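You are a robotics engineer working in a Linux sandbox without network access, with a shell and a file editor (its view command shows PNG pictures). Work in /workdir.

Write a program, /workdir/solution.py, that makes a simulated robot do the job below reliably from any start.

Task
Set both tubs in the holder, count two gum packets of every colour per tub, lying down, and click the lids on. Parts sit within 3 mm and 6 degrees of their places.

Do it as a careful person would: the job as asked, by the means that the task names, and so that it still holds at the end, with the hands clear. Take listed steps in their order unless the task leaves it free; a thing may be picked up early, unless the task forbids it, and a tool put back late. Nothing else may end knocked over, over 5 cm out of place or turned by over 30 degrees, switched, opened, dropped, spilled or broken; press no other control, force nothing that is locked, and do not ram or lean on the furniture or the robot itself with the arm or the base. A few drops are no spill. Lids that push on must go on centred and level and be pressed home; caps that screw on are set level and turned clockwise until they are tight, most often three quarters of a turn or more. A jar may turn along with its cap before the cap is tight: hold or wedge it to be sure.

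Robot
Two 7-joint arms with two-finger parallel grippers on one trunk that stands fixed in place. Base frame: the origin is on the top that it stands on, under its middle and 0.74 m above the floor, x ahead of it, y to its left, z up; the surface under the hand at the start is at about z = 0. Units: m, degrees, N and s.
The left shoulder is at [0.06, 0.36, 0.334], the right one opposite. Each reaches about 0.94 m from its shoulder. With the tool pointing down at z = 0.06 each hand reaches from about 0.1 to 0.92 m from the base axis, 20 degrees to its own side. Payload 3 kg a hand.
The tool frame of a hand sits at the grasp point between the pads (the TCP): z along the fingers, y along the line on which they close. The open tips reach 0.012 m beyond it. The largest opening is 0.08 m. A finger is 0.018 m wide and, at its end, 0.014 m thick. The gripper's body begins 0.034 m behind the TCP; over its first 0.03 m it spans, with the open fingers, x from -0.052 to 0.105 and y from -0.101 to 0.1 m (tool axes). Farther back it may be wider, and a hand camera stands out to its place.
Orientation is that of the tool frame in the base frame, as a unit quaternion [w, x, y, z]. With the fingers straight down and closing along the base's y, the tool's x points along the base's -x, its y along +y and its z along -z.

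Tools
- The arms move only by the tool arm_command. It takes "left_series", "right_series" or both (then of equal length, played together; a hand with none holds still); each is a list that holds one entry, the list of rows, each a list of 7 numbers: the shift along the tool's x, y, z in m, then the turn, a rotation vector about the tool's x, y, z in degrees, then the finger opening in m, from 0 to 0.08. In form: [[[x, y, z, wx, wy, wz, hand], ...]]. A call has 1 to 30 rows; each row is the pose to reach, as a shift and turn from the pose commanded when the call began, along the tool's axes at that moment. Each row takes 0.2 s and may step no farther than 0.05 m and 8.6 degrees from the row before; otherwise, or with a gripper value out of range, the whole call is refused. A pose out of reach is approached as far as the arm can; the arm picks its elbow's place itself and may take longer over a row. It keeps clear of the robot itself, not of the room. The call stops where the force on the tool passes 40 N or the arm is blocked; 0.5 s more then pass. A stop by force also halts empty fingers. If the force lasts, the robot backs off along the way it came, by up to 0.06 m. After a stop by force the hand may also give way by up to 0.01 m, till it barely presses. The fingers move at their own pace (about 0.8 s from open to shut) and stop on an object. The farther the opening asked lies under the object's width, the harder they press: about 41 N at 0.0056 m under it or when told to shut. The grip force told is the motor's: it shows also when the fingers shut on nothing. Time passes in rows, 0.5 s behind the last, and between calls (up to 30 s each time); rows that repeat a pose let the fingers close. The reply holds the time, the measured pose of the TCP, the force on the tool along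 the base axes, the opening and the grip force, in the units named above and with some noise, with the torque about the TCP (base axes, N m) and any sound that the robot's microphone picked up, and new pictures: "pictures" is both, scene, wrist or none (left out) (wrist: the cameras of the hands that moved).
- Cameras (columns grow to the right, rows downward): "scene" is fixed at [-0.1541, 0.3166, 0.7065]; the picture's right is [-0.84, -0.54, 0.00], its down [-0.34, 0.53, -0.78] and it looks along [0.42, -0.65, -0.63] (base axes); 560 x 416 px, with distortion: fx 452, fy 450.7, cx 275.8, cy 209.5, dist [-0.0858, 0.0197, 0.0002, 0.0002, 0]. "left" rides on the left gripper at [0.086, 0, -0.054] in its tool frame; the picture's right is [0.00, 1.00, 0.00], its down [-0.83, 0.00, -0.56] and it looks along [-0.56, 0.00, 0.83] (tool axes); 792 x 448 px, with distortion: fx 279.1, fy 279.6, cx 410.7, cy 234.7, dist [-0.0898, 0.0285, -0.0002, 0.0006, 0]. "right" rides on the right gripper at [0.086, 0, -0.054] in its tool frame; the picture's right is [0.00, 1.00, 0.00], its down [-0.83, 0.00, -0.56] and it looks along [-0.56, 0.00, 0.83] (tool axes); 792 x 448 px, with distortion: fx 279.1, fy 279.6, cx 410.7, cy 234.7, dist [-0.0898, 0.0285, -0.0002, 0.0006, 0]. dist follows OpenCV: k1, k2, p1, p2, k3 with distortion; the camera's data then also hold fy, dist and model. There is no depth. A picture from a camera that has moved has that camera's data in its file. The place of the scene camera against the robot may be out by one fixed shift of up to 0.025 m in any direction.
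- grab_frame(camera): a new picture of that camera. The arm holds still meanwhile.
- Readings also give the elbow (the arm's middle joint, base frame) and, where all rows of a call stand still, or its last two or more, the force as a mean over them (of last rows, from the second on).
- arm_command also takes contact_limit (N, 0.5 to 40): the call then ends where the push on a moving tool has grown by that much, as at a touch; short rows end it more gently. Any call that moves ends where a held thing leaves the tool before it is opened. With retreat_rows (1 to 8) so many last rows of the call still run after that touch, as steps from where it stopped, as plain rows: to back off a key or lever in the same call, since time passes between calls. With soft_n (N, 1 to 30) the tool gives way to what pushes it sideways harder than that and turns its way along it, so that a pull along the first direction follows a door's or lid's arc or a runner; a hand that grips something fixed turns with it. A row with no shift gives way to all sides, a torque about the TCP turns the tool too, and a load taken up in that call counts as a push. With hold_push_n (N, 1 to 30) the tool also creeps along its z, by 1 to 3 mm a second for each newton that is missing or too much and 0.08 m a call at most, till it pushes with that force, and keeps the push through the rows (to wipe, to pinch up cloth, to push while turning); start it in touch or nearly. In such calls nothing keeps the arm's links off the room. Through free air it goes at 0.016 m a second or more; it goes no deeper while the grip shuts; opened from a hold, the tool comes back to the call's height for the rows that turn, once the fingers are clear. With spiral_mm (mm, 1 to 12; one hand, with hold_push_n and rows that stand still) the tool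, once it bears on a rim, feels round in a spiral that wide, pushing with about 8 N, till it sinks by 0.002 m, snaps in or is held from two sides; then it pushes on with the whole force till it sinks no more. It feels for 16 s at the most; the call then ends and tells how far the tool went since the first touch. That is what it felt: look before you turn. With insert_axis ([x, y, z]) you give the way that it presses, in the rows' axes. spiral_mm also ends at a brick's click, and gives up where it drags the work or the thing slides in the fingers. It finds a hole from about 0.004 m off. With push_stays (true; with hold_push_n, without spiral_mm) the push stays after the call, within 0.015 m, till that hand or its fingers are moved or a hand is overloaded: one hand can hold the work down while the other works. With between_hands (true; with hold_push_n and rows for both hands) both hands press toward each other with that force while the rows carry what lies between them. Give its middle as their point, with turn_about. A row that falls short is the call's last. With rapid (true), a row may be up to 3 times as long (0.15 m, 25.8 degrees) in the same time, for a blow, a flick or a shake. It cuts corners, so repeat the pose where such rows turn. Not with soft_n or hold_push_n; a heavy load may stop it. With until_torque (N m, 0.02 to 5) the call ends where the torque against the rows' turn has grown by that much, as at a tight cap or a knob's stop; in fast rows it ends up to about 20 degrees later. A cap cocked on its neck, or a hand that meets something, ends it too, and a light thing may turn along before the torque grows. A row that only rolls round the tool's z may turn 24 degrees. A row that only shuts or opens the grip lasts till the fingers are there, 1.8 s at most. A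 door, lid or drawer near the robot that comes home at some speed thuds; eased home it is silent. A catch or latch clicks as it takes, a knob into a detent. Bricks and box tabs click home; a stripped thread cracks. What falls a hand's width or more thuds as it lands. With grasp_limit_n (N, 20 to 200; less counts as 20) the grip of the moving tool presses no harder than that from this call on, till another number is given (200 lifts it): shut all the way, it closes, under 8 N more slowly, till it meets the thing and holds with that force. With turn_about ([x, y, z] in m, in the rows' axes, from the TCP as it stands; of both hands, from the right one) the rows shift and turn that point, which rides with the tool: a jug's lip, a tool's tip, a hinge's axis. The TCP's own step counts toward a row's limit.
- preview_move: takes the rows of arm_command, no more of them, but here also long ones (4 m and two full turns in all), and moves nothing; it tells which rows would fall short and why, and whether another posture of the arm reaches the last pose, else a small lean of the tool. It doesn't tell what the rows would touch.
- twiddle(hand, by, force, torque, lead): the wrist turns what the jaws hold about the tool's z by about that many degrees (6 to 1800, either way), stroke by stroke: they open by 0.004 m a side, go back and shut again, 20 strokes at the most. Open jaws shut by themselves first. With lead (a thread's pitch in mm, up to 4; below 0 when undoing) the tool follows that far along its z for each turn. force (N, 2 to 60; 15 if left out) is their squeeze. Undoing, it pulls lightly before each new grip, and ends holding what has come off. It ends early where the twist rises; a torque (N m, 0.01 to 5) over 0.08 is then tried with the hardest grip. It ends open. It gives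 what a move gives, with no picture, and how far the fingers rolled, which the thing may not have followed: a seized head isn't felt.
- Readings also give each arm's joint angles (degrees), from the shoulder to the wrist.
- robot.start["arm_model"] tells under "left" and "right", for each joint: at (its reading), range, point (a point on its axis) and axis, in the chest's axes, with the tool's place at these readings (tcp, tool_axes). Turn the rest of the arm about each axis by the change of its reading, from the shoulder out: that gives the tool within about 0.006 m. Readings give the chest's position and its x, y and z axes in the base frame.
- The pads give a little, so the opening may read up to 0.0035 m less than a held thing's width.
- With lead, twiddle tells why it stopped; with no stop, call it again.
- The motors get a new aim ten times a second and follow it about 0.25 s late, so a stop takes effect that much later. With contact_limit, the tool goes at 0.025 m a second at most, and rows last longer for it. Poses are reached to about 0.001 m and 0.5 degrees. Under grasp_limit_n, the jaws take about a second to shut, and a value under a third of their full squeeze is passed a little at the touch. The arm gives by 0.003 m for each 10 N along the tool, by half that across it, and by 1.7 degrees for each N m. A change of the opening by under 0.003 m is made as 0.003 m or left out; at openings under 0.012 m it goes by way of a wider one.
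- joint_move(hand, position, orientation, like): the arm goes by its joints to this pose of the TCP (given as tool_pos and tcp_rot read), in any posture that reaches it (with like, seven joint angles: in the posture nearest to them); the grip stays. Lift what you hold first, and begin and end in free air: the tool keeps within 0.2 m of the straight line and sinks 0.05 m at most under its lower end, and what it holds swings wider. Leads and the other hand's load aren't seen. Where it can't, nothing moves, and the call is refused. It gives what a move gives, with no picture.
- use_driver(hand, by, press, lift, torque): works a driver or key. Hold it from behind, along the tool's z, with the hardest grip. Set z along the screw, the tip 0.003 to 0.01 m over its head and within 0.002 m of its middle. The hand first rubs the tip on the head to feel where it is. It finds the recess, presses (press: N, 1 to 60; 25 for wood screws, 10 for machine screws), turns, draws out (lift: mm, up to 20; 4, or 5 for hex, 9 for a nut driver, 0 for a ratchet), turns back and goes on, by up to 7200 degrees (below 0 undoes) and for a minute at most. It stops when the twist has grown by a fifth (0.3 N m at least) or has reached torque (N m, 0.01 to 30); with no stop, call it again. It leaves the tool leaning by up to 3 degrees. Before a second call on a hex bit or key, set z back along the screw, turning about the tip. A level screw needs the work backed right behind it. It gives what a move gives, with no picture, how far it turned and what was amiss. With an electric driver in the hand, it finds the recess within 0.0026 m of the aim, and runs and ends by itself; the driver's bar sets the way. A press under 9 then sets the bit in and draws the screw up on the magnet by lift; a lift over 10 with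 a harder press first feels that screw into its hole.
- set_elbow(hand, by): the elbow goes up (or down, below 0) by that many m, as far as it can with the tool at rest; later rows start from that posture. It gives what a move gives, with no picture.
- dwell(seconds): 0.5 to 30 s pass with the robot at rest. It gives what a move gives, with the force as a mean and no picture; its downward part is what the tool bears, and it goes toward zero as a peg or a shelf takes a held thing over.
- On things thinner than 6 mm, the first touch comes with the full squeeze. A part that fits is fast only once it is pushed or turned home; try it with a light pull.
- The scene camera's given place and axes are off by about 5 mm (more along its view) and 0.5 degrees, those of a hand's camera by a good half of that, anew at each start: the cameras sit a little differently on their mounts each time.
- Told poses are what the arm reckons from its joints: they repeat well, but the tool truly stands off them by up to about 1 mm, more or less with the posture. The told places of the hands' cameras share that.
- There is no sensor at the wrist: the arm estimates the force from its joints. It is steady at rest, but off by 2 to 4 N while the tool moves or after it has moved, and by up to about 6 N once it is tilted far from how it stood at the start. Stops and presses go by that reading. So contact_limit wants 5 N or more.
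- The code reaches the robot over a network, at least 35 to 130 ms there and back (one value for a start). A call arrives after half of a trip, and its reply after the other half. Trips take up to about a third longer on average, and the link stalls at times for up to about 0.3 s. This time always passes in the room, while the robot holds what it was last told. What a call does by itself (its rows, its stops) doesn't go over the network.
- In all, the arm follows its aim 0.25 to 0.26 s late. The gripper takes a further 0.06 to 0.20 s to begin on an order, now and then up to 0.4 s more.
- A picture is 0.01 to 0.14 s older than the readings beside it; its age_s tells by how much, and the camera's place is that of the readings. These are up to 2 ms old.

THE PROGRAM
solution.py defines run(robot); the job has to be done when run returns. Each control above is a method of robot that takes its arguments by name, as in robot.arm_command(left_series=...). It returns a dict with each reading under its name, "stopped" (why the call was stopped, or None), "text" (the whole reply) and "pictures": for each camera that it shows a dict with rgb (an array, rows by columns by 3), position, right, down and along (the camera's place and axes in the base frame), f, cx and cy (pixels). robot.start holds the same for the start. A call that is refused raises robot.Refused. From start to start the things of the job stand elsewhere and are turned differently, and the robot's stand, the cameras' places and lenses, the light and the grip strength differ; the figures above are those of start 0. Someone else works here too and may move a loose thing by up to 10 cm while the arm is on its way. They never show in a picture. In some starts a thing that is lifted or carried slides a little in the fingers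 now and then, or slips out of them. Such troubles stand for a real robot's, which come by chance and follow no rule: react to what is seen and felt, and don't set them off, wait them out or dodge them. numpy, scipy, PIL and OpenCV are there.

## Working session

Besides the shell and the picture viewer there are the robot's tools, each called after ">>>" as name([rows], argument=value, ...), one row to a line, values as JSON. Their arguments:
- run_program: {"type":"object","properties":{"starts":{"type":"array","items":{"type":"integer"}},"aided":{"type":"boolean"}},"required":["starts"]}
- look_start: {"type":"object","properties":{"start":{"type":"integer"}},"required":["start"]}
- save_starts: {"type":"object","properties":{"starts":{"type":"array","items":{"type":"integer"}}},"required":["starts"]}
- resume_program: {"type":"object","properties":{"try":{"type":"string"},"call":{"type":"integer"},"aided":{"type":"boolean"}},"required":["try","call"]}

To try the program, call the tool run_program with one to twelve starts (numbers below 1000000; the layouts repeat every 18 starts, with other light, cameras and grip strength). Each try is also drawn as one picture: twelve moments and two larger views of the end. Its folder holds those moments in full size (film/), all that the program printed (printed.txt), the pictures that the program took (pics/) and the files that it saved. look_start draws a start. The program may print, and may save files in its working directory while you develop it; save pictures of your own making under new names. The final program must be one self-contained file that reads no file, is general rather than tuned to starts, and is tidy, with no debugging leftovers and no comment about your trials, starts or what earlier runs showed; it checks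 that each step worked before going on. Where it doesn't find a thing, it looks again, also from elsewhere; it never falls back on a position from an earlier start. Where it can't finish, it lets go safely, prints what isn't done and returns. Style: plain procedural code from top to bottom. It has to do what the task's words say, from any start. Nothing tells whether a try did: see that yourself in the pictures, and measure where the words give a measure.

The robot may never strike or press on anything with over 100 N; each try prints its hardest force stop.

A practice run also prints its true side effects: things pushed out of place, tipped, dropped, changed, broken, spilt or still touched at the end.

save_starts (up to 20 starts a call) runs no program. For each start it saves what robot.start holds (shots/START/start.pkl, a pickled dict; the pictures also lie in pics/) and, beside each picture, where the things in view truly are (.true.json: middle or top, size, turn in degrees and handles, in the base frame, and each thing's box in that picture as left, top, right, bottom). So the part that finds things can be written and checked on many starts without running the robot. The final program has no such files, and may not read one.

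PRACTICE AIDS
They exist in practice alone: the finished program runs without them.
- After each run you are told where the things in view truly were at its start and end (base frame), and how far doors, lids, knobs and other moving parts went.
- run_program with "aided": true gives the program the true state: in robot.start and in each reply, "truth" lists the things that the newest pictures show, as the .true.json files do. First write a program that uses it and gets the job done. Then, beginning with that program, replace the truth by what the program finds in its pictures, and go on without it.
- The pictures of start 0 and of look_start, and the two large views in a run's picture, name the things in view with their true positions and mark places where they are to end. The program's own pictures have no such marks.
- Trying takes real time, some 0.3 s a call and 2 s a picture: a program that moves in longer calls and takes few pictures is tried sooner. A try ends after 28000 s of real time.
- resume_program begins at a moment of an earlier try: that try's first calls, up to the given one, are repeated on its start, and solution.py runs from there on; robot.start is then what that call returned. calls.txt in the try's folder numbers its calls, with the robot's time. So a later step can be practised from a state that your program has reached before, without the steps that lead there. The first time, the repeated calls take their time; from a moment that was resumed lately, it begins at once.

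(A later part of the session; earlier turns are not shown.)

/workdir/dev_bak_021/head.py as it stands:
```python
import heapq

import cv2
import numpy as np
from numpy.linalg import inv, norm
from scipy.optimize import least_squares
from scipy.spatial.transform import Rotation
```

```bash
cd /workdir && cat dev/head.py dev/geo.py dev/kin1.py
```

```text
import heapq

import cv2
import numpy as np
from numpy.linalg import inv, norm
from scipy.ndimage import gaussian_filter
from scipy.optimize import least_squares
from scipy.spatial.transform import Rotation


# ---------------------------------------------------------------- poses and shapes

def frame(axis="z", degrees=0.0, shift=(0, 0, 0)):
    angle = np.radians(np.asarray(degrees, float))
    pose = np.zeros(angle.shape + (4, 4)) + np.eye(4)
    i, j = {"x": (1, 2), "y": (2, 0), "z": (0, 1)}[axis]
    pose[..., i, i] = pose[..., j, j] = np.cos(angle)
    pose[..., j, i] = np.sin(angle)
    pose[..., i, j] = -np.sin(angle)
    pose[..., :3, 3] = shift
    return pose


def moved(x=0.0, y=0.0, z=0.0):
    return frame(shift=(x, y, z))


def down(z, turn=0.0, pitch=0.0, roll=0.0, x=0.0, y=0.0):
    """A tool pose with the fingers pointing down, or leaning from there by pitch and roll."""
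    return frame("z", turn, (x, y, z)) @ frame("y", 180 + pitch) @ frame("x", roll)


def apply(pose, points):
    return np.asarray(points) @ pose[:3, :3].T + pose[:3, 3]


def nudge(change):
    """A change of pose, given as a shift in mm and a rotation vector in degrees."""
    pose = moved(*np.asarray(change[:3]) / 1000)
    pose[:3, :3] = cv2.Rodrigues(np.radians(np.asarray(change[3:], float)))[0]
    return pose


def difference(start, end):
    """The nudge that leads from one pose to the other."""
    change = inv(start) @ end
    return np.r_[change[:3, 3] * 1000, Rotation.from_matrix(change[:3, :3]).as_rotvec(degrees=True)]


def between(start, end, count):
    return [start @ nudge(difference(start, end) * k / count) for k in range(1, count + 1)]


def apart(a, b):
    return float(np.linalg.norm((a - b)[:2, 3]))


def levelled(pose, z=0.0):
    return frame("z", np.degrees(np.arctan2(pose[1, 0], pose[0, 0])), (*pose[:2, 3], z))


def stands(pose):
    """Whether a thing at this pose stands on the bare table."""
    return pose[2, 3] < 0.005 and pose[2, 2] > 0.992


def tipped(pose):
    return pose[2, 2] < 0.7


def turned_like(pose, other):
    """All the things look the same after half a turn: the one of the two poses that is nearer to the other."""
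    return pose if pose[:3, 0] @ other[:3, 0] >= 0 else pose @ frame("z", 180)


def block(length, width, low, high, corner=0.0):
    turn = np.radians((0, 30, 60, 90) if corner else (0,))
    arc = np.c_[length / 2 - corner + corner * np.cos(turn), width / 2 - corner + corner * np.sin(turn)]
    return np.array([(x * i, y * j, z) for x, y in arc for i in (1, -1) for j in (1, -1) for z in {low, high}])


def corners(box):
    pose, half = box
    return apply(pose, block(2 * half[0], 2 * half[1], -half[2], half[2]))


# ---------------------------------------------------------------- the robot's build

HANDS = ("right", "left")
OTHER = {"left": "right", "right": "left"}
ARM_FOOT = {"left": np.array([0.06, 0.36, 0.001]), "right": np.array([0.06, -0.36, 0.001])}
LINK_A = (0, 0, 0, 0.0825, -0.0825, 0, 0.088)
LINK_D = (0.333, 0, 0.316, 0, 0.384, 0, 0)
LINK_TWIST = (0, -90, 90, 90, -90, 90, 90)
WRIST_TO_TCP = 0.207
JOINT_SIGN = {"left": np.array([-1, 1, -1, -1, -1, -1, -1]), "right": np.array([1, 1, 1, -1, 1, -1, 1])}
JOINT_ZERO = {"left": np.array([0, 0, 0, 0, 0, 180, -45]), "right": np.array([0, 0, 0, 0, 0, 180, 45])}
JOINT_LOW = np.array([-164, -99, -164, 6, -164, -33, -209])
JOINT_HIGH = np.array([164, 99, 164, 174, 164, 179, 119])
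PARKED = np.array([-150.0, 4, 50, 130, 3, 47, -10])

# Balls that cover the robot: (link,) middle, radius. Those of the feet include the room that the robot keeps from them.
ARM_BALLS = np.array([
    (1, 0, -0.06, 0, 0.065), (1, 0, -0.02, -0.07, 0.06), (1, 0, 0, -0.12, 0.06), (1, 0, 0, -0.16, 0.06),
    (2, 0, 0, 0.06, 0.065), (2, 0, -0.07, 0.03, 0.06), (2, 0, -0.15, 0, 0.06),
    (3, 0, 0, -0.08, 0.06), (3, 0.04, 0.03, -0.03, 0.06), (3, 0.0825, 0.055, 0, 0.06),
    (4, 0, 0, 0.055, 0.06), (4, -0.04, 0.04, 0.03, 0.06), (4, -0.0825, 0.09, 0, 0.06),
    (5, 0, 0, -0.23, 0.06), (5, 0, 0.04, -0.17, 0.05), (5, 0, 0.07, -0.11, 0.04), (5, 0, 0.08, -0.055, 0.045), (5, 0, 0.075, 0, 0.055),
    (6, 0, 0, 0, 0.055), (6, 0.045, 0, 0, 0.05), (6, 0.088, 0.035, 0, 0.05), (6, 0.088, -0.02, 0, 0.05), (7, 0, 0, 0.075, 0.047),
    (8, 0, -0.07, -0.09, 0.03), (8, 0, 0, -0.09, 0.03), (8, 0, 0.07, -0.09, 0.03), (8, 0.087, 0, -0.056, 0.02)])
UPPER_ARM, FOREARM = slice(0, 7), slice(15, None)
HAND_BALLS = np.array([(x, y, -0.046, 0.012) for x in (-0.011, 0.011) for y in np.linspace(-0.09, 0.09, 15)]
                      + [(0, y, z, 0.033) for z in (-0.075, -0.115) for y in np.linspace(-0.07, 0.07, 6)]
                      + [(0.087, 0, -0.056, 0.022), (0.066, 0, -0.08, 0.016), (0.046, 0, -0.1, 0.016)])
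FINGER_BALLS = np.array([(x, y, z, r) for x in (-0.003, 0.003) for y, z, r in ((0.007, 0.005, 0.007), (0.009, -0.008, 0.009), (0.013, -0.023, 0.012))])
FOOT_BALLS = np.array([(foot[0] + x, foot[1], z, r) for foot in ARM_FOOT.values() for x, z, r in (
    (0.002, 0.01, 0.104), (0.002, 0.04, 0.104), (0.002, 0.07, 0.097), (0.002, 0.1, 0.097), (0.002, 0.13, 0.079),
    (0, 0.16, 0.056), (0, 0.19, 0.056), (0, 0.22, 0.056), (-0.07, 0.05, 0.09))])
PALM = np.array([(0, y, -0.04) for y in np.linspace(-0.05, 0.05, 5)])
FOOT_TOPS = np.array([(*foot[:2], 0.15) for foot in ARM_FOOT.values()])
MAST_BOXES = [(moved(0, 0.003, 0.06), np.array([0.045, 0.045, 0.06])), (moved(-0.01, 0.003, 0.13), np.array([0.088, 0.028, 0.022])),
              (frame("y", -11.7, (-0.088, 0.01, 0.55)), np.array([0.025, 0.025, 0.45]))]
FOOT_BOXES = [(moved(foot[0] + x, foot[1], z), half) for foot in ARM_FOOT.values()
              for x, z, half in ((-0.04, 0.02, (0.113, 0.09, 0.02)), (0, 0.17, (0.06, 0.06, 0.17)))]
CAMERA = (0.086, 0, -0.054)
OPEN_PAD = np.array([(x, y, z) for x in (-9.45, 9.45) for y in (41, 48.93) for z in (-4.85, 9.1)]) / 1000
FINGER_PROFILE = ((0, 0.0105), (0.011, 0.0105), (0.027, -0.036), (0.002, -0.036), (0, -0.006))


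# ---------------------------------------------------------------- the things of the job
# A thing's frame lies under its middle, with x along its length.

ROW = ("green", "green", "orange", "orange", "purple", "purple", "white", "white")
FLAT = tuple("flat " + colour for colour in ROW)
PACKETS = ROW + FLAT
POCKETS = (moved(0.052, 0, 0.008), moved(-0.052, 0, 0.008))
HOLDER_TABS = np.array([0.134, 0.012, 0.02])
SLOTS = [frame("z", 90, (x, y, 0.0085)) for x in (-0.069, -0.023, 0.023, 0.069) for y in (-0.039, 0.039)]
PACKET_LIFT = 0.013
# The order in which the packets go in, and the strokes along the tub (mm) with which each pushes the others into the row.
FILLING = [ROW[k] for k in (0, 1, 2, 7, 6, 5, 3, 4)]
STROKES = ((5.5,), (-5.5, 8.3), (-5.5, 8.3), (-5.5, 8.3, -8.3), (5.5, -8.3), (5.5, -8.3), (5.5, -8.3, 5.3), (-5.5,))
SWING = 0.35
LID_ON_TUB = moved(z=0.0585)
CARD_FACE = np.array([(x, y, z) for x, z in ((-0.06, 0.001), (0.087, 0.266)) for y in (0.21, -0.21)])
CARD_FOOT = np.r_[CARD_FACE[:2], CARD_FACE[:2] + (0.196, 0, 0)]
PACKET = np.r_[block(0.04, 0.001, 0.001, 0.02), block(0.032, 0.005, 0.002, 0.019), block(0.025, 0.0076, 0.004, 0.017)]
LABEL = (block(0.06, 0.04, 0.016, 0.016), (-2, 0, 0))
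MOUTH = (block(0.073, 0.053, 0.066, 0.066, 0.003), (15, 15, 0))
CLUTTER_HEIGHT = 0.16
WORK_AREA = (-0.04, 0.72, -0.95, 1.15)

# look, levels, quantile, window, band: how a thing shows on a chart of the table. outlines: its shapes, each with the
# step in colour from outside to inside. top: the outline that tells its top. least, close, loose: how well it has to fit.
MODELS = {
    "card": {"size": (0.12, 0.42, 0.266), "look": "card", "levels": (0.005,), "quantile": 0.3, "band": 0.04, "least": 0.42,
             "sides": 3, "yaws": np.arange(-12, 12.1, 2), "reaches": (14, 8, 4, 2), "outlines": [(CARD_FACE, (-6, -6, 3))]},
    "rack": {"size": (0.188, 0.146, 0.014), "look": "wood", "levels": (0.01,), "quantile": 0.5, "band": 0.04, "least": 0.45, "close": 0.45,
             "outlines": [(np.r_[block(0.188, 0.146, 0, 0.008), block(0.188, 0.128, 0, 0.014)], (10, 10, 0))]},
    "holder": {"size": (0.212, 0.086, 0.02), "look": "wood", "levels": (0.012,), "quantile": 0.5, "band": 0.03, "least": 0.45, "close": 0.45,
               "outlines": [(block(0.212, 0.086, 0, 0.02), (10, 10, 0))]},
    "lid": {"size": (0.078, 0.058, 0.016), "look": "red", "levels": (0.014,), "quantile": 0.5, "band": 0.009, "least": 0.48, "close": 0.5, "loose": 0.7,
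            "outlines": [(block(0.078, 0.058, 0.0075, 0.0155, 0.005), (2, 0, 0)), LABEL], "top": LABEL},
    "tub": {"size": (0.078, 0.058, 0.066), "look": "clear", "levels": (0.005, 0.06), "quantile": 0.35, "window": 0.25, "band": 0.025, "top": MOUTH,
            "least": 0.25, "close": 0.4, "loose": 0.4, "turns": (0, 90), "reaches": (14, 8, 4, 2), "outlines": [(block(0.078, 0.058, 0.002, 0.066, 0.004), (-15, -15, 0))]},
    "clutter": {"size": (0.03, 0.03), "look": "odd", "levels": (0.02,), "quantile": 0.3, "window": 0.4},
    **{lie + colour: {"size": size, "look": colour, "levels": levels, "quantile": 0.3, "band": 0.004,
                      "least": 0.35, "close": 0.28, "loose": 0.52, "outlines": [(shape, edge)]}
       for colour, edge in (("green", (-2, 0, 0)), ("orange", (0, 2, 0)), ("purple", (0, -2.5, 0)), ("white", (-4, -6, 0)))
       for lie, size, levels, shape in (("", (0.046, 0.008, 0.021), (0.004, 0.017), PACKET),
                                        ("flat ", (0.046, 0.021, 0.008), (0.004,), PACKET[:, [0, 2, 1]] + (0, -0.0105, 0.004)))},
}
ON_TABLE = (30, 30, 0, 0, 0, 20)
ANY_WAY = (20, 20, 20, 15, 15, 15)
SIDEWAYS = (0, 1, 0, 0, 0, 1)
ATTITUDES = [frame("z", yaw) @ frame(axis, tilt) for axis, tilts in (("x", (0, 30, 60, 90)), ("y", (30, 60, 90)))
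             for tilt in tilts for yaw in range(0, 360 if tilt % 90 else 180, 30)]
# The ways in which a thing is set down, each a turn farther from standing. A lid that is let go aslant falls the right way up.
LIES = {"tub": (frame(), frame("y", 90), frame("x", 90), frame("y", 180)), "lid": (frame(), frame("y", 70), frame("y", 180))}
SURVEYS = ((0.36, 22), (0.3, 35), (0.42, 10))
# Shifts (mm, along and across) at which a tub is tried in its pocket.
POCKET_TRIES = sorted(((along, across) for along in (0, 2.5, -2.5, 5, -5) for across in (0, 1.5, -1.5)), key=lambda mm: np.hypot(mm[0], 3 * mm[1]))
HOVER = 0.14
READY = 0.034
SLID = ("lid", "rack")
# What each kind of thing may come to lie on when it falls.
BEDS = {"lid": ("rack", "holder", "tub"), **dict.fromkeys(ROW + ("tub",), ("rack", "holder"))}
EASY, HARD = 15, 25

# What the program has found out so far.
LINK = {}
ARMS = {hand: {"order": 0.08, "load": None, "refused": [], "barred": [], "offset": np.eye(4)} for hand in HANDS}
MOUNT = {}
UNBENT = {}
TABLE_TONE = {}
THINGS = []
FIXED = []


# ---------------------------------------------------------------- the arms' joints

def link_step(k, angle):
    return frame("x", LINK_TWIST[k], (LINK_A[k], 0, 0)) @ frame("z", angle, (0, 0, LINK_D[k]))


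def flange_to_tool(hand):
    return frame("z", 180 - JOINT_ZERO[hand][6], (0, 0, WRIST_TO_TCP))


def link_frames(hand, joints):
    angles = np.atleast_2d(joints) * JOINT_SIGN[hand] + JOINT_ZERO[hand]
    frames = [np.broadcast_to(moved(*ARM_FOOT[hand]), (len(angles), 4, 4))]
    for k in range(7):
        frames.append(frames[-1] @ link_step(k, angles[:, k]))
    frames.append(frames[-1] @ flange_to_tool(hand))
    return frames


def postures(hand, tool, rolls=None):
    """All joint angles that give this tool pose, for a sweep of the last joint."""
    rolls = np.arange(-204.0, 115, 3) if rolls is None else np.atleast_1d(rolls)
    q7 = np.repeat(rolls, 2) * JOINT_SIGN[hand][6] + JOINT_ZERO[hand][6]
    wrist = tool @ np.linalg.inv(flange_to_tool(hand)) @ np.linalg.inv(link_step(6, q7))
    back = ARM_FOOT[hand] + (0, 0, LINK_D[0]) - wrist[:, :3, 3]
    back = np.einsum("nji,nj->ni", wrist[:, :3, :3], back)
    upper, fore, offset = LINK_D[2], LINK_D[4], LINK_A[3]
    a, b = np.hypot(upper, offset), np.hypot(fore, offset)
    with np.errstate(invalid="ignore"):
        inner = np.arccos((a * a + b * b - (back ** 2).sum(1)) / (2 * a * b))
        q4 = inner - np.pi - np.arctan2(offset, upper) - np.arctan2(offset, fore)
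        along = -fore - upper * np.cos(q4) + offset * np.sin(q4)
        across = offset - offset * np.cos(q4) - upper * np.sin(q4)
        spread = np.arccos(along / np.hypot(back[:, 0], back[:, 1]))
    q6 = np.arctan2(back[:, 0], back[:, 1]) + spread * np.tile([1, -1], len(rolls))
    q5 = np.arctan2(back[:, 2] * across, (back[:, 0] * np.cos(q6) - back[:, 1] * np.sin(q6)) * across)
    ok = np.isfinite(q5)
    q4, q5, q6 = np.degrees([q4[ok], q5[ok], q6[ok]])
    R = wrist[ok, :3, :3] @ (link_step(3, q4) @ link_step(4, q5) @ link_step(5, q6))[:, :3, :3].transpose(0, 2, 1)
    found = []
    for s in (1, -1):
        q1, q2, q3 = np.degrees([np.arctan2(s * R[:, 1, 2], s * R[:, 0, 2]), s * np.arccos(np.clip(R[:, 2, 2], -1, 1)),
                                 np.arctan2(s * R[:, 2, 1], -s * R[:, 2, 0])])
        found.append(np.stack([q1, q2, q3, q4, q5, q6, q7[ok]], 1))
    joints = (np.concatenate(found) - JOINT_ZERO[hand]) * JOINT_SIGN[hand]
    middle = (JOINT_LOW + JOINT_HIGH) / 2
    joints = (joints - middle + 180) % 360 - 180 + middle
    return joints[((joints > JOINT_LOW) & (joints < JOINT_HIGH)).all(1)]
```

```bash
cd /workdir && cat dev/see.py
```

```text
# ---------------------------------------------------------------- pictures

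def make_view(hand, picture, tool, opening):
    """A picture as log colours (red/green, green/blue, lightness), with its camera."""
    eye = moved(*picture["position"])
    eye[:3, :3] = Rotation.from_matrix(np.array([picture[k] for k in ("right", "down", "along")]).T).as_matrix()
    light = np.log(cv2.GaussianBlur(picture["rgb"].astype(np.float32), (0, 0), 0.8) + 4)
    tone = np.dstack([light[..., 0] - light[..., 1], light[..., 1] - light[..., 2], light.mean(2)])
    return {"hand": hand, "eye": eye, "tool": tool, "opening": opening, "tone": tone, "dist": picture["dist"],
            "focus": np.array([picture["f"], picture["fy"]]), "middle": np.array([picture["cx"], picture["cy"]])}


def eye_of(view):
    return view["eye"] @ MOUNT[view["hand"]]


def bearings(view, points):
    local = apply(inv(eye_of(view)), points)
    return (local[..., :2] / np.maximum(local[..., 2:], 1e-3)).clip(-9, 9)


def pixels(view, points):
    x, y = np.moveaxis(bearings(view, points), -1, 0)
    k1, k2, p1, p2, k3 = view["dist"]
    r = x * x + y * y
    gain = 1 + r * (k1 + r * (k2 + r * k3))
    bent = np.stack([x * gain + 2 * p1 * x * y + p2 * (r + 2 * x * x), y * gain + p1 * (r + 2 * y * y) + 2 * p2 * x * y], -1)
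    return (bent * view["focus"] + view["middle"]).clip(-9999, 9999)


def tones(view, at):
    """Colours at these pixels, relative to the bare table; NaN where the picture shows nothing."""
    flat = at.reshape(-1, at.shape[-2], 2).astype(np.float32)
    if flat.size == 0:
        return np.zeros(at.shape[:-1] + (3,))
    found = cv2.remap(view["tone"], flat[..., 0], flat[..., 1], cv2.INTER_LINEAR, borderValue=(np.nan,) * 3)
    return found.reshape(at.shape[:-1] + (3,)) - TABLE_TONE[view["hand"]]


def unbent(view):
    """For each pixel, where it would lie in a wide picture without distortion."""
    if view["hand"] not in UNBENT:
        height, width = view["tone"].shape[:2]
        matrix = np.c_[np.r_[np.diag(view["focus"]), [(0, 0)]], np.r_[view["middle"], 1]]
        at = grid(np.arange(width), np.arange(height))[..., :2].transpose(1, 0, 2).reshape(-1, 1, 2)
        flat = cv2.undistortPoints(at, matrix, np.array(view["dist"], float)).reshape(height, width, 2)
        UNBENT[view["hand"]] = (flat * 300 + (700, 450)).astype(np.float32)
    return UNBENT[view["hand"]]


def without(view, solids, grow=3):
    """The view with these convex solids (each given by its corners) blanked out."""
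    hidden = np.zeros((900, 1400), np.uint8)
    for points in solids:
        edges = (points[:, None, None] + (points - points[:, None])[:, :, None] * np.linspace(0, 0.5, 8)[:, None]).reshape(-1, 3)
        local = apply(inv(eye_of(view)), edges)
        ahead = local[local[:, 2] > 0.02]
        if len(ahead):
            cv2.fillConvexPoly(hidden, cv2.convexHull((ahead[:, :2] / ahead[:, 2:] * 300 + (700, 450)).round().astype(np.int32)), 1)
    hidden = cv2.dilate(cv2.remap(hidden, unbent(view), None, cv2.INTER_NEAREST), np.ones((2 * grow + 1,) * 2, np.uint8))
    return {**view, "tone": np.where(hidden[..., None] > 0, np.float32("nan"), view["tone"])}


def without_hand(view):
    half = view["opening"] / 2
    finger = np.array([(x, half + y, z) for x in (-0.0105, 0.0105) for y, z in FINGER_PROFILE])
    view = without(view, [apply(view["tool"], finger * (1, side, 1)) for side in (1, -1)], 2)
    view["tone"][int(pixels(view, apply(view["tool"], (0.02, 0, -0.034)))[1]) - 12:] = np.nan
    return view


def bare(view):
    """The view without the robot."""
    return without(without_hand(view), [corners(box) for box in MAST_BOXES + FOOT_BOXES])


# ---------------------------------------------------------------- outlines

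def match_outline(view, pose, shape, cue, reach):
    """Looks for the edge of a convex shape in the picture, within reach pixels of where the pose puts it."""
    flat = bearings(view, apply(pose, shape))
    hull = cv2.convexHull(flat.astype(np.float32), returnPoints=False)[:, 0]
    points, along = [], []
    for i, j in zip(hull, np.roll(hull, -1)):
        count = int(min(norm(flat[j] - flat[i]) * view["focus"][0] / 3, 60))
        points += [shape[i] + (shape[j] - shape[i]) * k / (count + 1) for k in range(1, count + 1)]
        along += [(shape[j] - shape[i]) * 1e-3] * count
    points, along = np.reshape(points, (-1, 3)), np.reshape(along, (-1, 3))
    at = pixels(view, apply(pose, points))
    ahead = pixels(view, apply(pose, points + along)) - at
    ahead /= norm(ahead, axis=1, keepdims=True) + 1e-12
    inward = np.c_[-ahead[:, 1], ahead[:, 0]]
    steps = np.arange(-reach - 2, reach + 2.1, 0.5)
    profile = sum(tones(view, (at + side * ahead)[:, None] + steps[:, None] * inward[:, None]) for side in (-1.5, 0, 1.5)) @ cue / 3
    rise = profile[:, 6:] - profile[:, :-6]
    seen = np.isfinite(rise).all(1)
    points, at, inward, rise = points[seen], at[seen], inward[seen], rise[seen]
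    steps = steps[3:-3]
    peak = np.argmax((rise * (1 - 0.3 * (steps / reach) ** 2))[:, 1:-1], 1) + 1
    before, top, after = (rise[np.arange(len(peak)), peak + k] for k in (-1, 0, 1))
    offset = steps[peak] + 0.25 * ((after - before) / np.maximum(2 * top - before - after, 1e-6)).clip(-1, 1)
    return {"view": view, "points": points, "inward": inward, "target": at + offset[:, None] * inward, "weight": top.clip(0, 1)}


def misses(match, pose):
    return ((pixels(match["view"], apply(pose, match["points"])) - match["target"]) * match["inward"]).sum(1)


def fit_outline(views, pose, outlines, freedom=ON_TABLE, reaches=(8, 4, 2)):
    """Moves the pose till its outlines lie on the pictures' edges; also gives the share of them that does."""
    free = np.flatnonzero(freedom)
    spread = np.array(freedom, float)[free]
    change = np.zeros(len(free))

    pivot = levelled(pose @ moved(*outlines[0][0].mean(0)))
    pivot[2, 3] = apply(pose, outlines[0][0])[:, 2].mean()
    held = inv(pivot) @ pose

    def posed(change):
        return pivot @ nudge(np.eye(6)[:, free] @ change) @ held

    for reach in reaches:
        matches = [match_outline(view, posed(change), shape, np.array(cue), reach) for view in views for shape, cue in outlines]
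        matches = [match for match in matches if len(match["points"])]
        if sum(len(match["points"]) for match in matches) < 12:
            return pose, 0.0
        change = least_squares(lambda c: np.concatenate([misses(m, posed(c)) * m["weight"] for m in matches] + [c / spread]),
                               change, loss="cauchy", f_scale=max(reach / 4, 0.5), xtol=1e-3, ftol=1e-4).x
    good = [m["weight"] * (abs(misses(m, posed(change))) < 1.2) for m in matches]
    return posed(change), float(np.concatenate(good).mean())


def pad_matches(views, reach):
    """The outer edges of the wide open finger pads."""
    matches = [match_outline(view, view["tool"], OPEN_PAD * (1, side, 1), np.array([0, 0, -2.5]), reach) for view in views for side in (1, -1)]
    return [{**match, "weight": match["weight"] * (abs(match["points"][:, 1]) > 0.042)} for match in matches]


def fit_pads(hand, views, change):
    """Moves the camera on its mount, from this change on, till the pads' edges fit; also gives how well they do."""
    def errors(change):
        MOUNT[hand] = nudge(change)
        return np.concatenate([misses(m, m["view"]["tool"]) * m["weight"] for m in pads] + [change / (2.5, 2.5, 2.5, 0.03, 0.03, 0.1)])

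    for reach in (10, 4, 2):
        MOUNT[hand] = nudge(change)
        pads = pad_matches(views, reach)
        change = least_squares(errors, change, loss="soft_l1", xtol=1e-2, ftol=1e-3).x
    MOUNT[hand] = nudge(change)
    return change, sum((m["weight"] * (abs(misses(m, m["view"]["tool"])) < 1)).sum() for m in pads)


def calibrate(hand, views):
    """Finds roughly how the camera sits on its mount from the finger pads, and the table's colour in it."""
    views = [view for view in views if view["hand"] == hand]
    TABLE_TONE[hand] = np.zeros(3)
    fits = [fit_pads(hand, views, np.array([x, y, z, 0, 0, 0.0])) for x in (-4, 0, 4) for y in (-4, 0, 4) for z in (-6, 0, 6)]
    MOUNT[hand] = nudge(max(fits, key=lambda fit: fit[1])[0])
    top = grid(np.arange(0.12, 0.45, 0.01), np.arange(-0.45, 0.6, 0.01))
    TABLE_TONE[hand] = np.nanmedian([tones(view, pixels(view, top)) for view in views], axis=(0, 1, 2))


def calibrate_finely(hand, views, pose, others):
    """Fits the camera's mount together with the holder's pose, to views of it from several sides; gives that pose."""
    (shape, cue), = MODELS["holder"]["outlines"]
    change = np.r_[difference(np.eye(4), MOUNT[hand]), 0, 0, 0]

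    def posed(change):
        MOUNT[hand] = nudge(change[:6])
        return pose @ frame("z", change[8], (*change[6:8] / 1000, 0))

    def errors(change):
        holder = posed(change)
        return np.concatenate([misses(m, holder) * m["weight"] for m in edges] + [misses(m, m["view"]["tool"]) * m["weight"] for m in pads]
                              + [change / (2.5, 2.5, 2.5, 0.2, 0.2, 0.2, 30, 30, 20)])

    for reach in (14, 8, 4, 2):
        edges = [match_outline(without(bare(view), others), posed(change), shape, np.array(cue), reach) for view in views]
        pads = pad_matches(views[:2], 3)
        change = least_squares(errors, change, loss="cauchy", f_scale=max(reach / 4, 0.7)).x
    return posed(change)


# ---------------------------------------------------------------- searching the table

def grid(xs, ys, z=0.0):
    return np.stack(np.meshgrid(xs, ys, [z], indexing="ij"), -1)[:, :, 0]


def likeness(tone, look):
    """0 to 1: how much a colour, taken relative to the table, is that of a kind of thing."""
    red, yellow, light = np.moveaxis(tone, -1, 0)
    value = {
        "wood": lambda: 4 * abs(red) + 4 * yellow.clip(0) + 2 * (-yellow - 0.15).clip(0),
        "clear": lambda: np.minimum(np.minimum(-11 * (red + yellow), 4 + 15 * np.minimum(red, yellow)), 3 + 4 * light),
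        "card": lambda: np.maximum(-7 * (red + yellow), 6 * abs(red) - 0.3),
        "red": lambda: np.minimum(2 * red - 0.5, 2 - 3 * abs(yellow)),
        "green": lambda: -2.5 * red - 0.4,
        "orange": lambda: 2.5 * yellow - 0.7,
        "purple": lambda: np.minimum(-2.5 * yellow - 0.4, 5 * red),
        "white": lambda: np.minimum(np.minimum(-7 * yellow, 1.5 - 5 * abs(red + 0.04)), 1.2 + 3 * light),
        "odd": lambda: np.maximum(np.maximum(5 * red + 2 * yellow.clip(0), -3 * red), -2 * light - 1.0),
    }[look]()
    return value.clip(0, 1)


def against_surround(layer, step, window):
    """Takes the slowly changing colour of the light out of a chart of the table."""
    skip = max(int(window / 9 / step), 1)
    coarse = np.pad(layer[::skip, ::skip], ((4, 4), (4, 4), (0, 0)), constant_values=np.nan)
    around = np.lib.stride_tricks.sliding_window_view(coarse, (9, 9), (0, 1))
    usual = np.nan_to_num(quantile(np.moveaxis(around.reshape(*around.shape[:3], 81), -1, 0), 0.5))
    return layer - cv2.resize(usual.clip((-0.15, -0.2, -0.8), (0.15, 0.2, 0.8)), layer.shape[1::-1])


def quantile(layers, share):
    """That quantile of the layers that hold a value, place by place."""
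    rank = (np.maximum(np.isfinite(layers).sum(0) - 1, 0) * share).astype(int)
    return np.take_along_axis(np.sort(layers, 0), rank[None], 0)[0]


def chart_of(views, model, area):
    """The table from above, showing how much each place looks like the model in the views."""
    step = min(min(model["size"][:2]) / 8, 0.003)
    xs, ys = np.arange(area[0], area[1], step), np.arange(area[2], area[3], step)
    layers = [tones(view, pixels(view, grid(xs, ys, z))) for view in views for z in model["levels"]]
    if "window" in model:
        layers = [against_surround(layer, step, model["window"]) for layer in layers]
    chart = quantile(likeness(np.array(layers), model["look"]), model["quantile"])
    return np.nan_to_num(chart).astype(np.float32), xs, ys, step


def search(views, model, area):
    """Poses at which a rectangle of the model's size and look stands out from the table, the best first."""
    chart, xs, ys, step = chart_of(views, model, area)
    half, band = np.array(model["size"][:2]) / 2, model["band"]
    span = int((np.hypot(*half) + 0.012) / step) + 1
    offsets = grid(*[np.arange(-span, span + 1) * step] * 2)
    yaws, scores = model.get("yaws", np.arange(-90, 90, 7.5)), []
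    for yaw in yaws:
        local = apply(frame("z", -yaw), offsets)[..., :2]
        sides = []
        for axis, sign in ((0, -1), (1, 1), (1, -1), (0, 1))[:model.get("sides", 4)]:
            out = sign * local[..., axis] - half[axis]
            beside = abs(local[..., 1 - axis]) < half[1 - axis]
            inner, outer = beside & (out < 0) & (out > -band), beside & (out > 0.002) & (out < 0.012)
            sides.append(cv2.filter2D(chart, -1, (inner / inner.sum() - outer / outer.sum()).astype(np.float32)))
        scores.append(0.6 * np.mean(sides, 0) + 0.4 * np.min(sides, 0))
    best, turn = np.max(scores, 0), np.argmax(scores, 0)
    found = []
    while len(found) < 6 and best.max() > 0.12:
        i, j = np.unravel_index(best.argmax(), best.shape)
        found.append((frame("z", yaws[turn[i, j]], (xs[i], ys[j], 0)), float(best[i, j])))
        best[np.hypot(*np.meshgrid(xs - xs[i], ys - ys[j], indexing="ij")) < max(half[1], 0.015)] = 0
    return found


def nearest(views, pose, count=3):
    return sorted(views, key=lambda view: norm(view["eye"][:3, 3] - pose[:3, 3]))[:count]


def find(views, kind, area=WORK_AREA):
    """All things of a kind that the views show standing on the table, the surest first."""
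    model, found = MODELS[kind], []
    for guess, score in search(views, model, area):
        fits = [fit_outline(nearest(views, guess), guess @ frame("z", turn), model["outlines"], reaches=model.get("reaches", (8, 4, 2)))
                for turn in model.get("turns", (0,))]
        pose, support = max(fits, key=lambda fit: fit[1])
        found.append({"kind": kind, "pose": pose, "sure": (support + score) / 2})
    kept = []
    for thing in sorted(found, key=lambda thing: -thing["sure"]):
        if thing["sure"] > model["least"] and all(apart(thing["pose"], other["pose"]) > max(model["size"][1] * 0.8, 0.015) for other in kept):
            kept.append(thing)
    return kept


def lumps(views, model, area):
    """The middles of the lumps of space that have the model's look from nearly all sides, the likeliest first."""
    heights, width = np.arange(0.004, 0.11, 0.006), np.median(model["size"])
    charts = [chart_of(views, {**model, "levels": (z,), "quantile": 0.25}, area) for z in heights]
    _, xs, ys, step = charts[0]
    space = np.array([grid(xs, ys, z) for z in heights])
    filled = gaussian_filter(np.array([chart[0] for chart in charts]), width / np.array([0.024, 2.2 * step, 2.2 * step]), mode="constant")
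    found = []
    while len(found) < 3 and filled.max() > 0.02:
        found.append(moved(*space[np.unravel_index(filled.argmax(), filled.shape)]))
        filled[norm(space[..., :2] - found[-1][:2, 3], axis=-1) < 1.1 * width] = 0
    return found


def top_shown(views, kind, pose):
    """How well the pictures bear out that the thing's top is where this pose has it. A label that faces down can't show."""
    if "top" not in MODELS[kind]:
        return pose[2, 2]
    if kind == "lid" and pose[2, 2] < -0.5:
        return 0.35
    return fit_outline(views, pose, [MODELS[kind]["top"]], (1,) * 6, (4, 2))[1] + 0.05 * pose[2, 2]


def fit_any_way(views, kind, middle):
    """The thing of this kind that is at about this place, however it lies; None if there is none."""
    outline = MODELS[kind]["outlines"][:1]
    centre = moved(*outline[0][0].mean(0))
    fits = sorted((fit_outline(views, middle @ turn @ inv(centre), outline, ANY_WAY, (20, 10, 4)) for turn in ATTITUDES), key=lambda fit: -fit[1])
    pose, support = max((fit_outline(views, pose, outline, ANY_WAY) for pose, _ in fits[:4]), key=lambda fit: fit[1])
    pose = max((pose, pose @ centre @ frame("x", 180) @ inv(centre)), key=lambda pose: top_shown(views, kind, pose))
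    if support < MODELS[kind]["loose"] or kind in PACKETS and tipped(pose):
        return None
    if stands(pose) or kind in PACKETS:
        pose = levelled(pose @ centre, 0 if stands(pose) else max((pose @ centre)[2, 3] - centre[2, 3], 0))
    return {"kind": kind, "pose": pose, "sure": support}


def solid(thing):
    """The corners of the room that a thing takes up."""
    if thing["kind"] == "card":
        return apply(thing["pose"], np.r_[CARD_FACE, CARD_FOOT])
    length, width, height = MODELS[thing["kind"]]["size"]
    return apply(thing["pose"], block(length, width, 0, 0.029 if thing["kind"] == "rack" else height))


def clutter(views):
    """Tall boxes round whatever else stands on the table."""
    chart, xs, ys, step = chart_of(views, MODELS["clutter"], (0.1,) + WORK_AREA[1:])
    covered = cv2.morphologyEx((chart > 0.5).astype(np.uint8), cv2.MORPH_OPEN, np.ones((5, 5), np.uint8))
    boxes = []
    for contour in cv2.findContours(covered, cv2.RETR_EXTERNAL, cv2.CHAIN_APPROX_SIMPLE)[0]:
        (x, y), size, yaw = cv2.minAreaRect(np.c_[xs[contour[:, 0, 1]], ys[contour[:, 0, 0]]].astype(np.float32))
        boxes.append((frame("z", yaw, (x, y, CLUTTER_HEIGHT / 2)), np.r_[np.array(size) / 2 + 0.008, CLUTTER_HEIGHT / 2]))
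    return boxes


def colour_at(views, pose):
    """The colour of the packet that stands at this pose, or None."""
    points = apply(pose, [(x, 0, z) for x in np.linspace(-0.014, 0.014, 8) for z in (0.013, 0.018)])
    seen = np.concatenate([tones(view, pixels(view, points)) for view in views])
    seen = seen[np.isfinite(seen[:, 0])]
    shares = {colour: likeness(seen, colour).sum() / max(len(seen), 6) for colour in ROW}
    best = max(shares, key=shares.get)
    return best if shares[best] > 0.3 else None


def clear_entry(view, pose, guess):
    """The place along a tub (mm), as near to the guess as may be, where a packet clears those that are in it."""
    along = np.arange(-12, 12.1, 0.5)
    seen = np.nan_to_num(tones(view, pixels(view, apply(pose, grid((guess + along) / 1000, np.arange(-0.012, 0.0121, 0.002), 0.015)))))
    taken = np.median(norm(seen - np.median(seen[abs(along) <= 1.5], 0), axis=2), 1) > 0.2
    low, high = max(along[taken & (along < -1.5)], default=-12), min(along[taken & (along > 1.5)], default=12)
    middle = (low + high) / 2
    return np.clip(guess + np.clip(0, min(low + 6, middle), max(high - 6, middle)), -8, 8)
```

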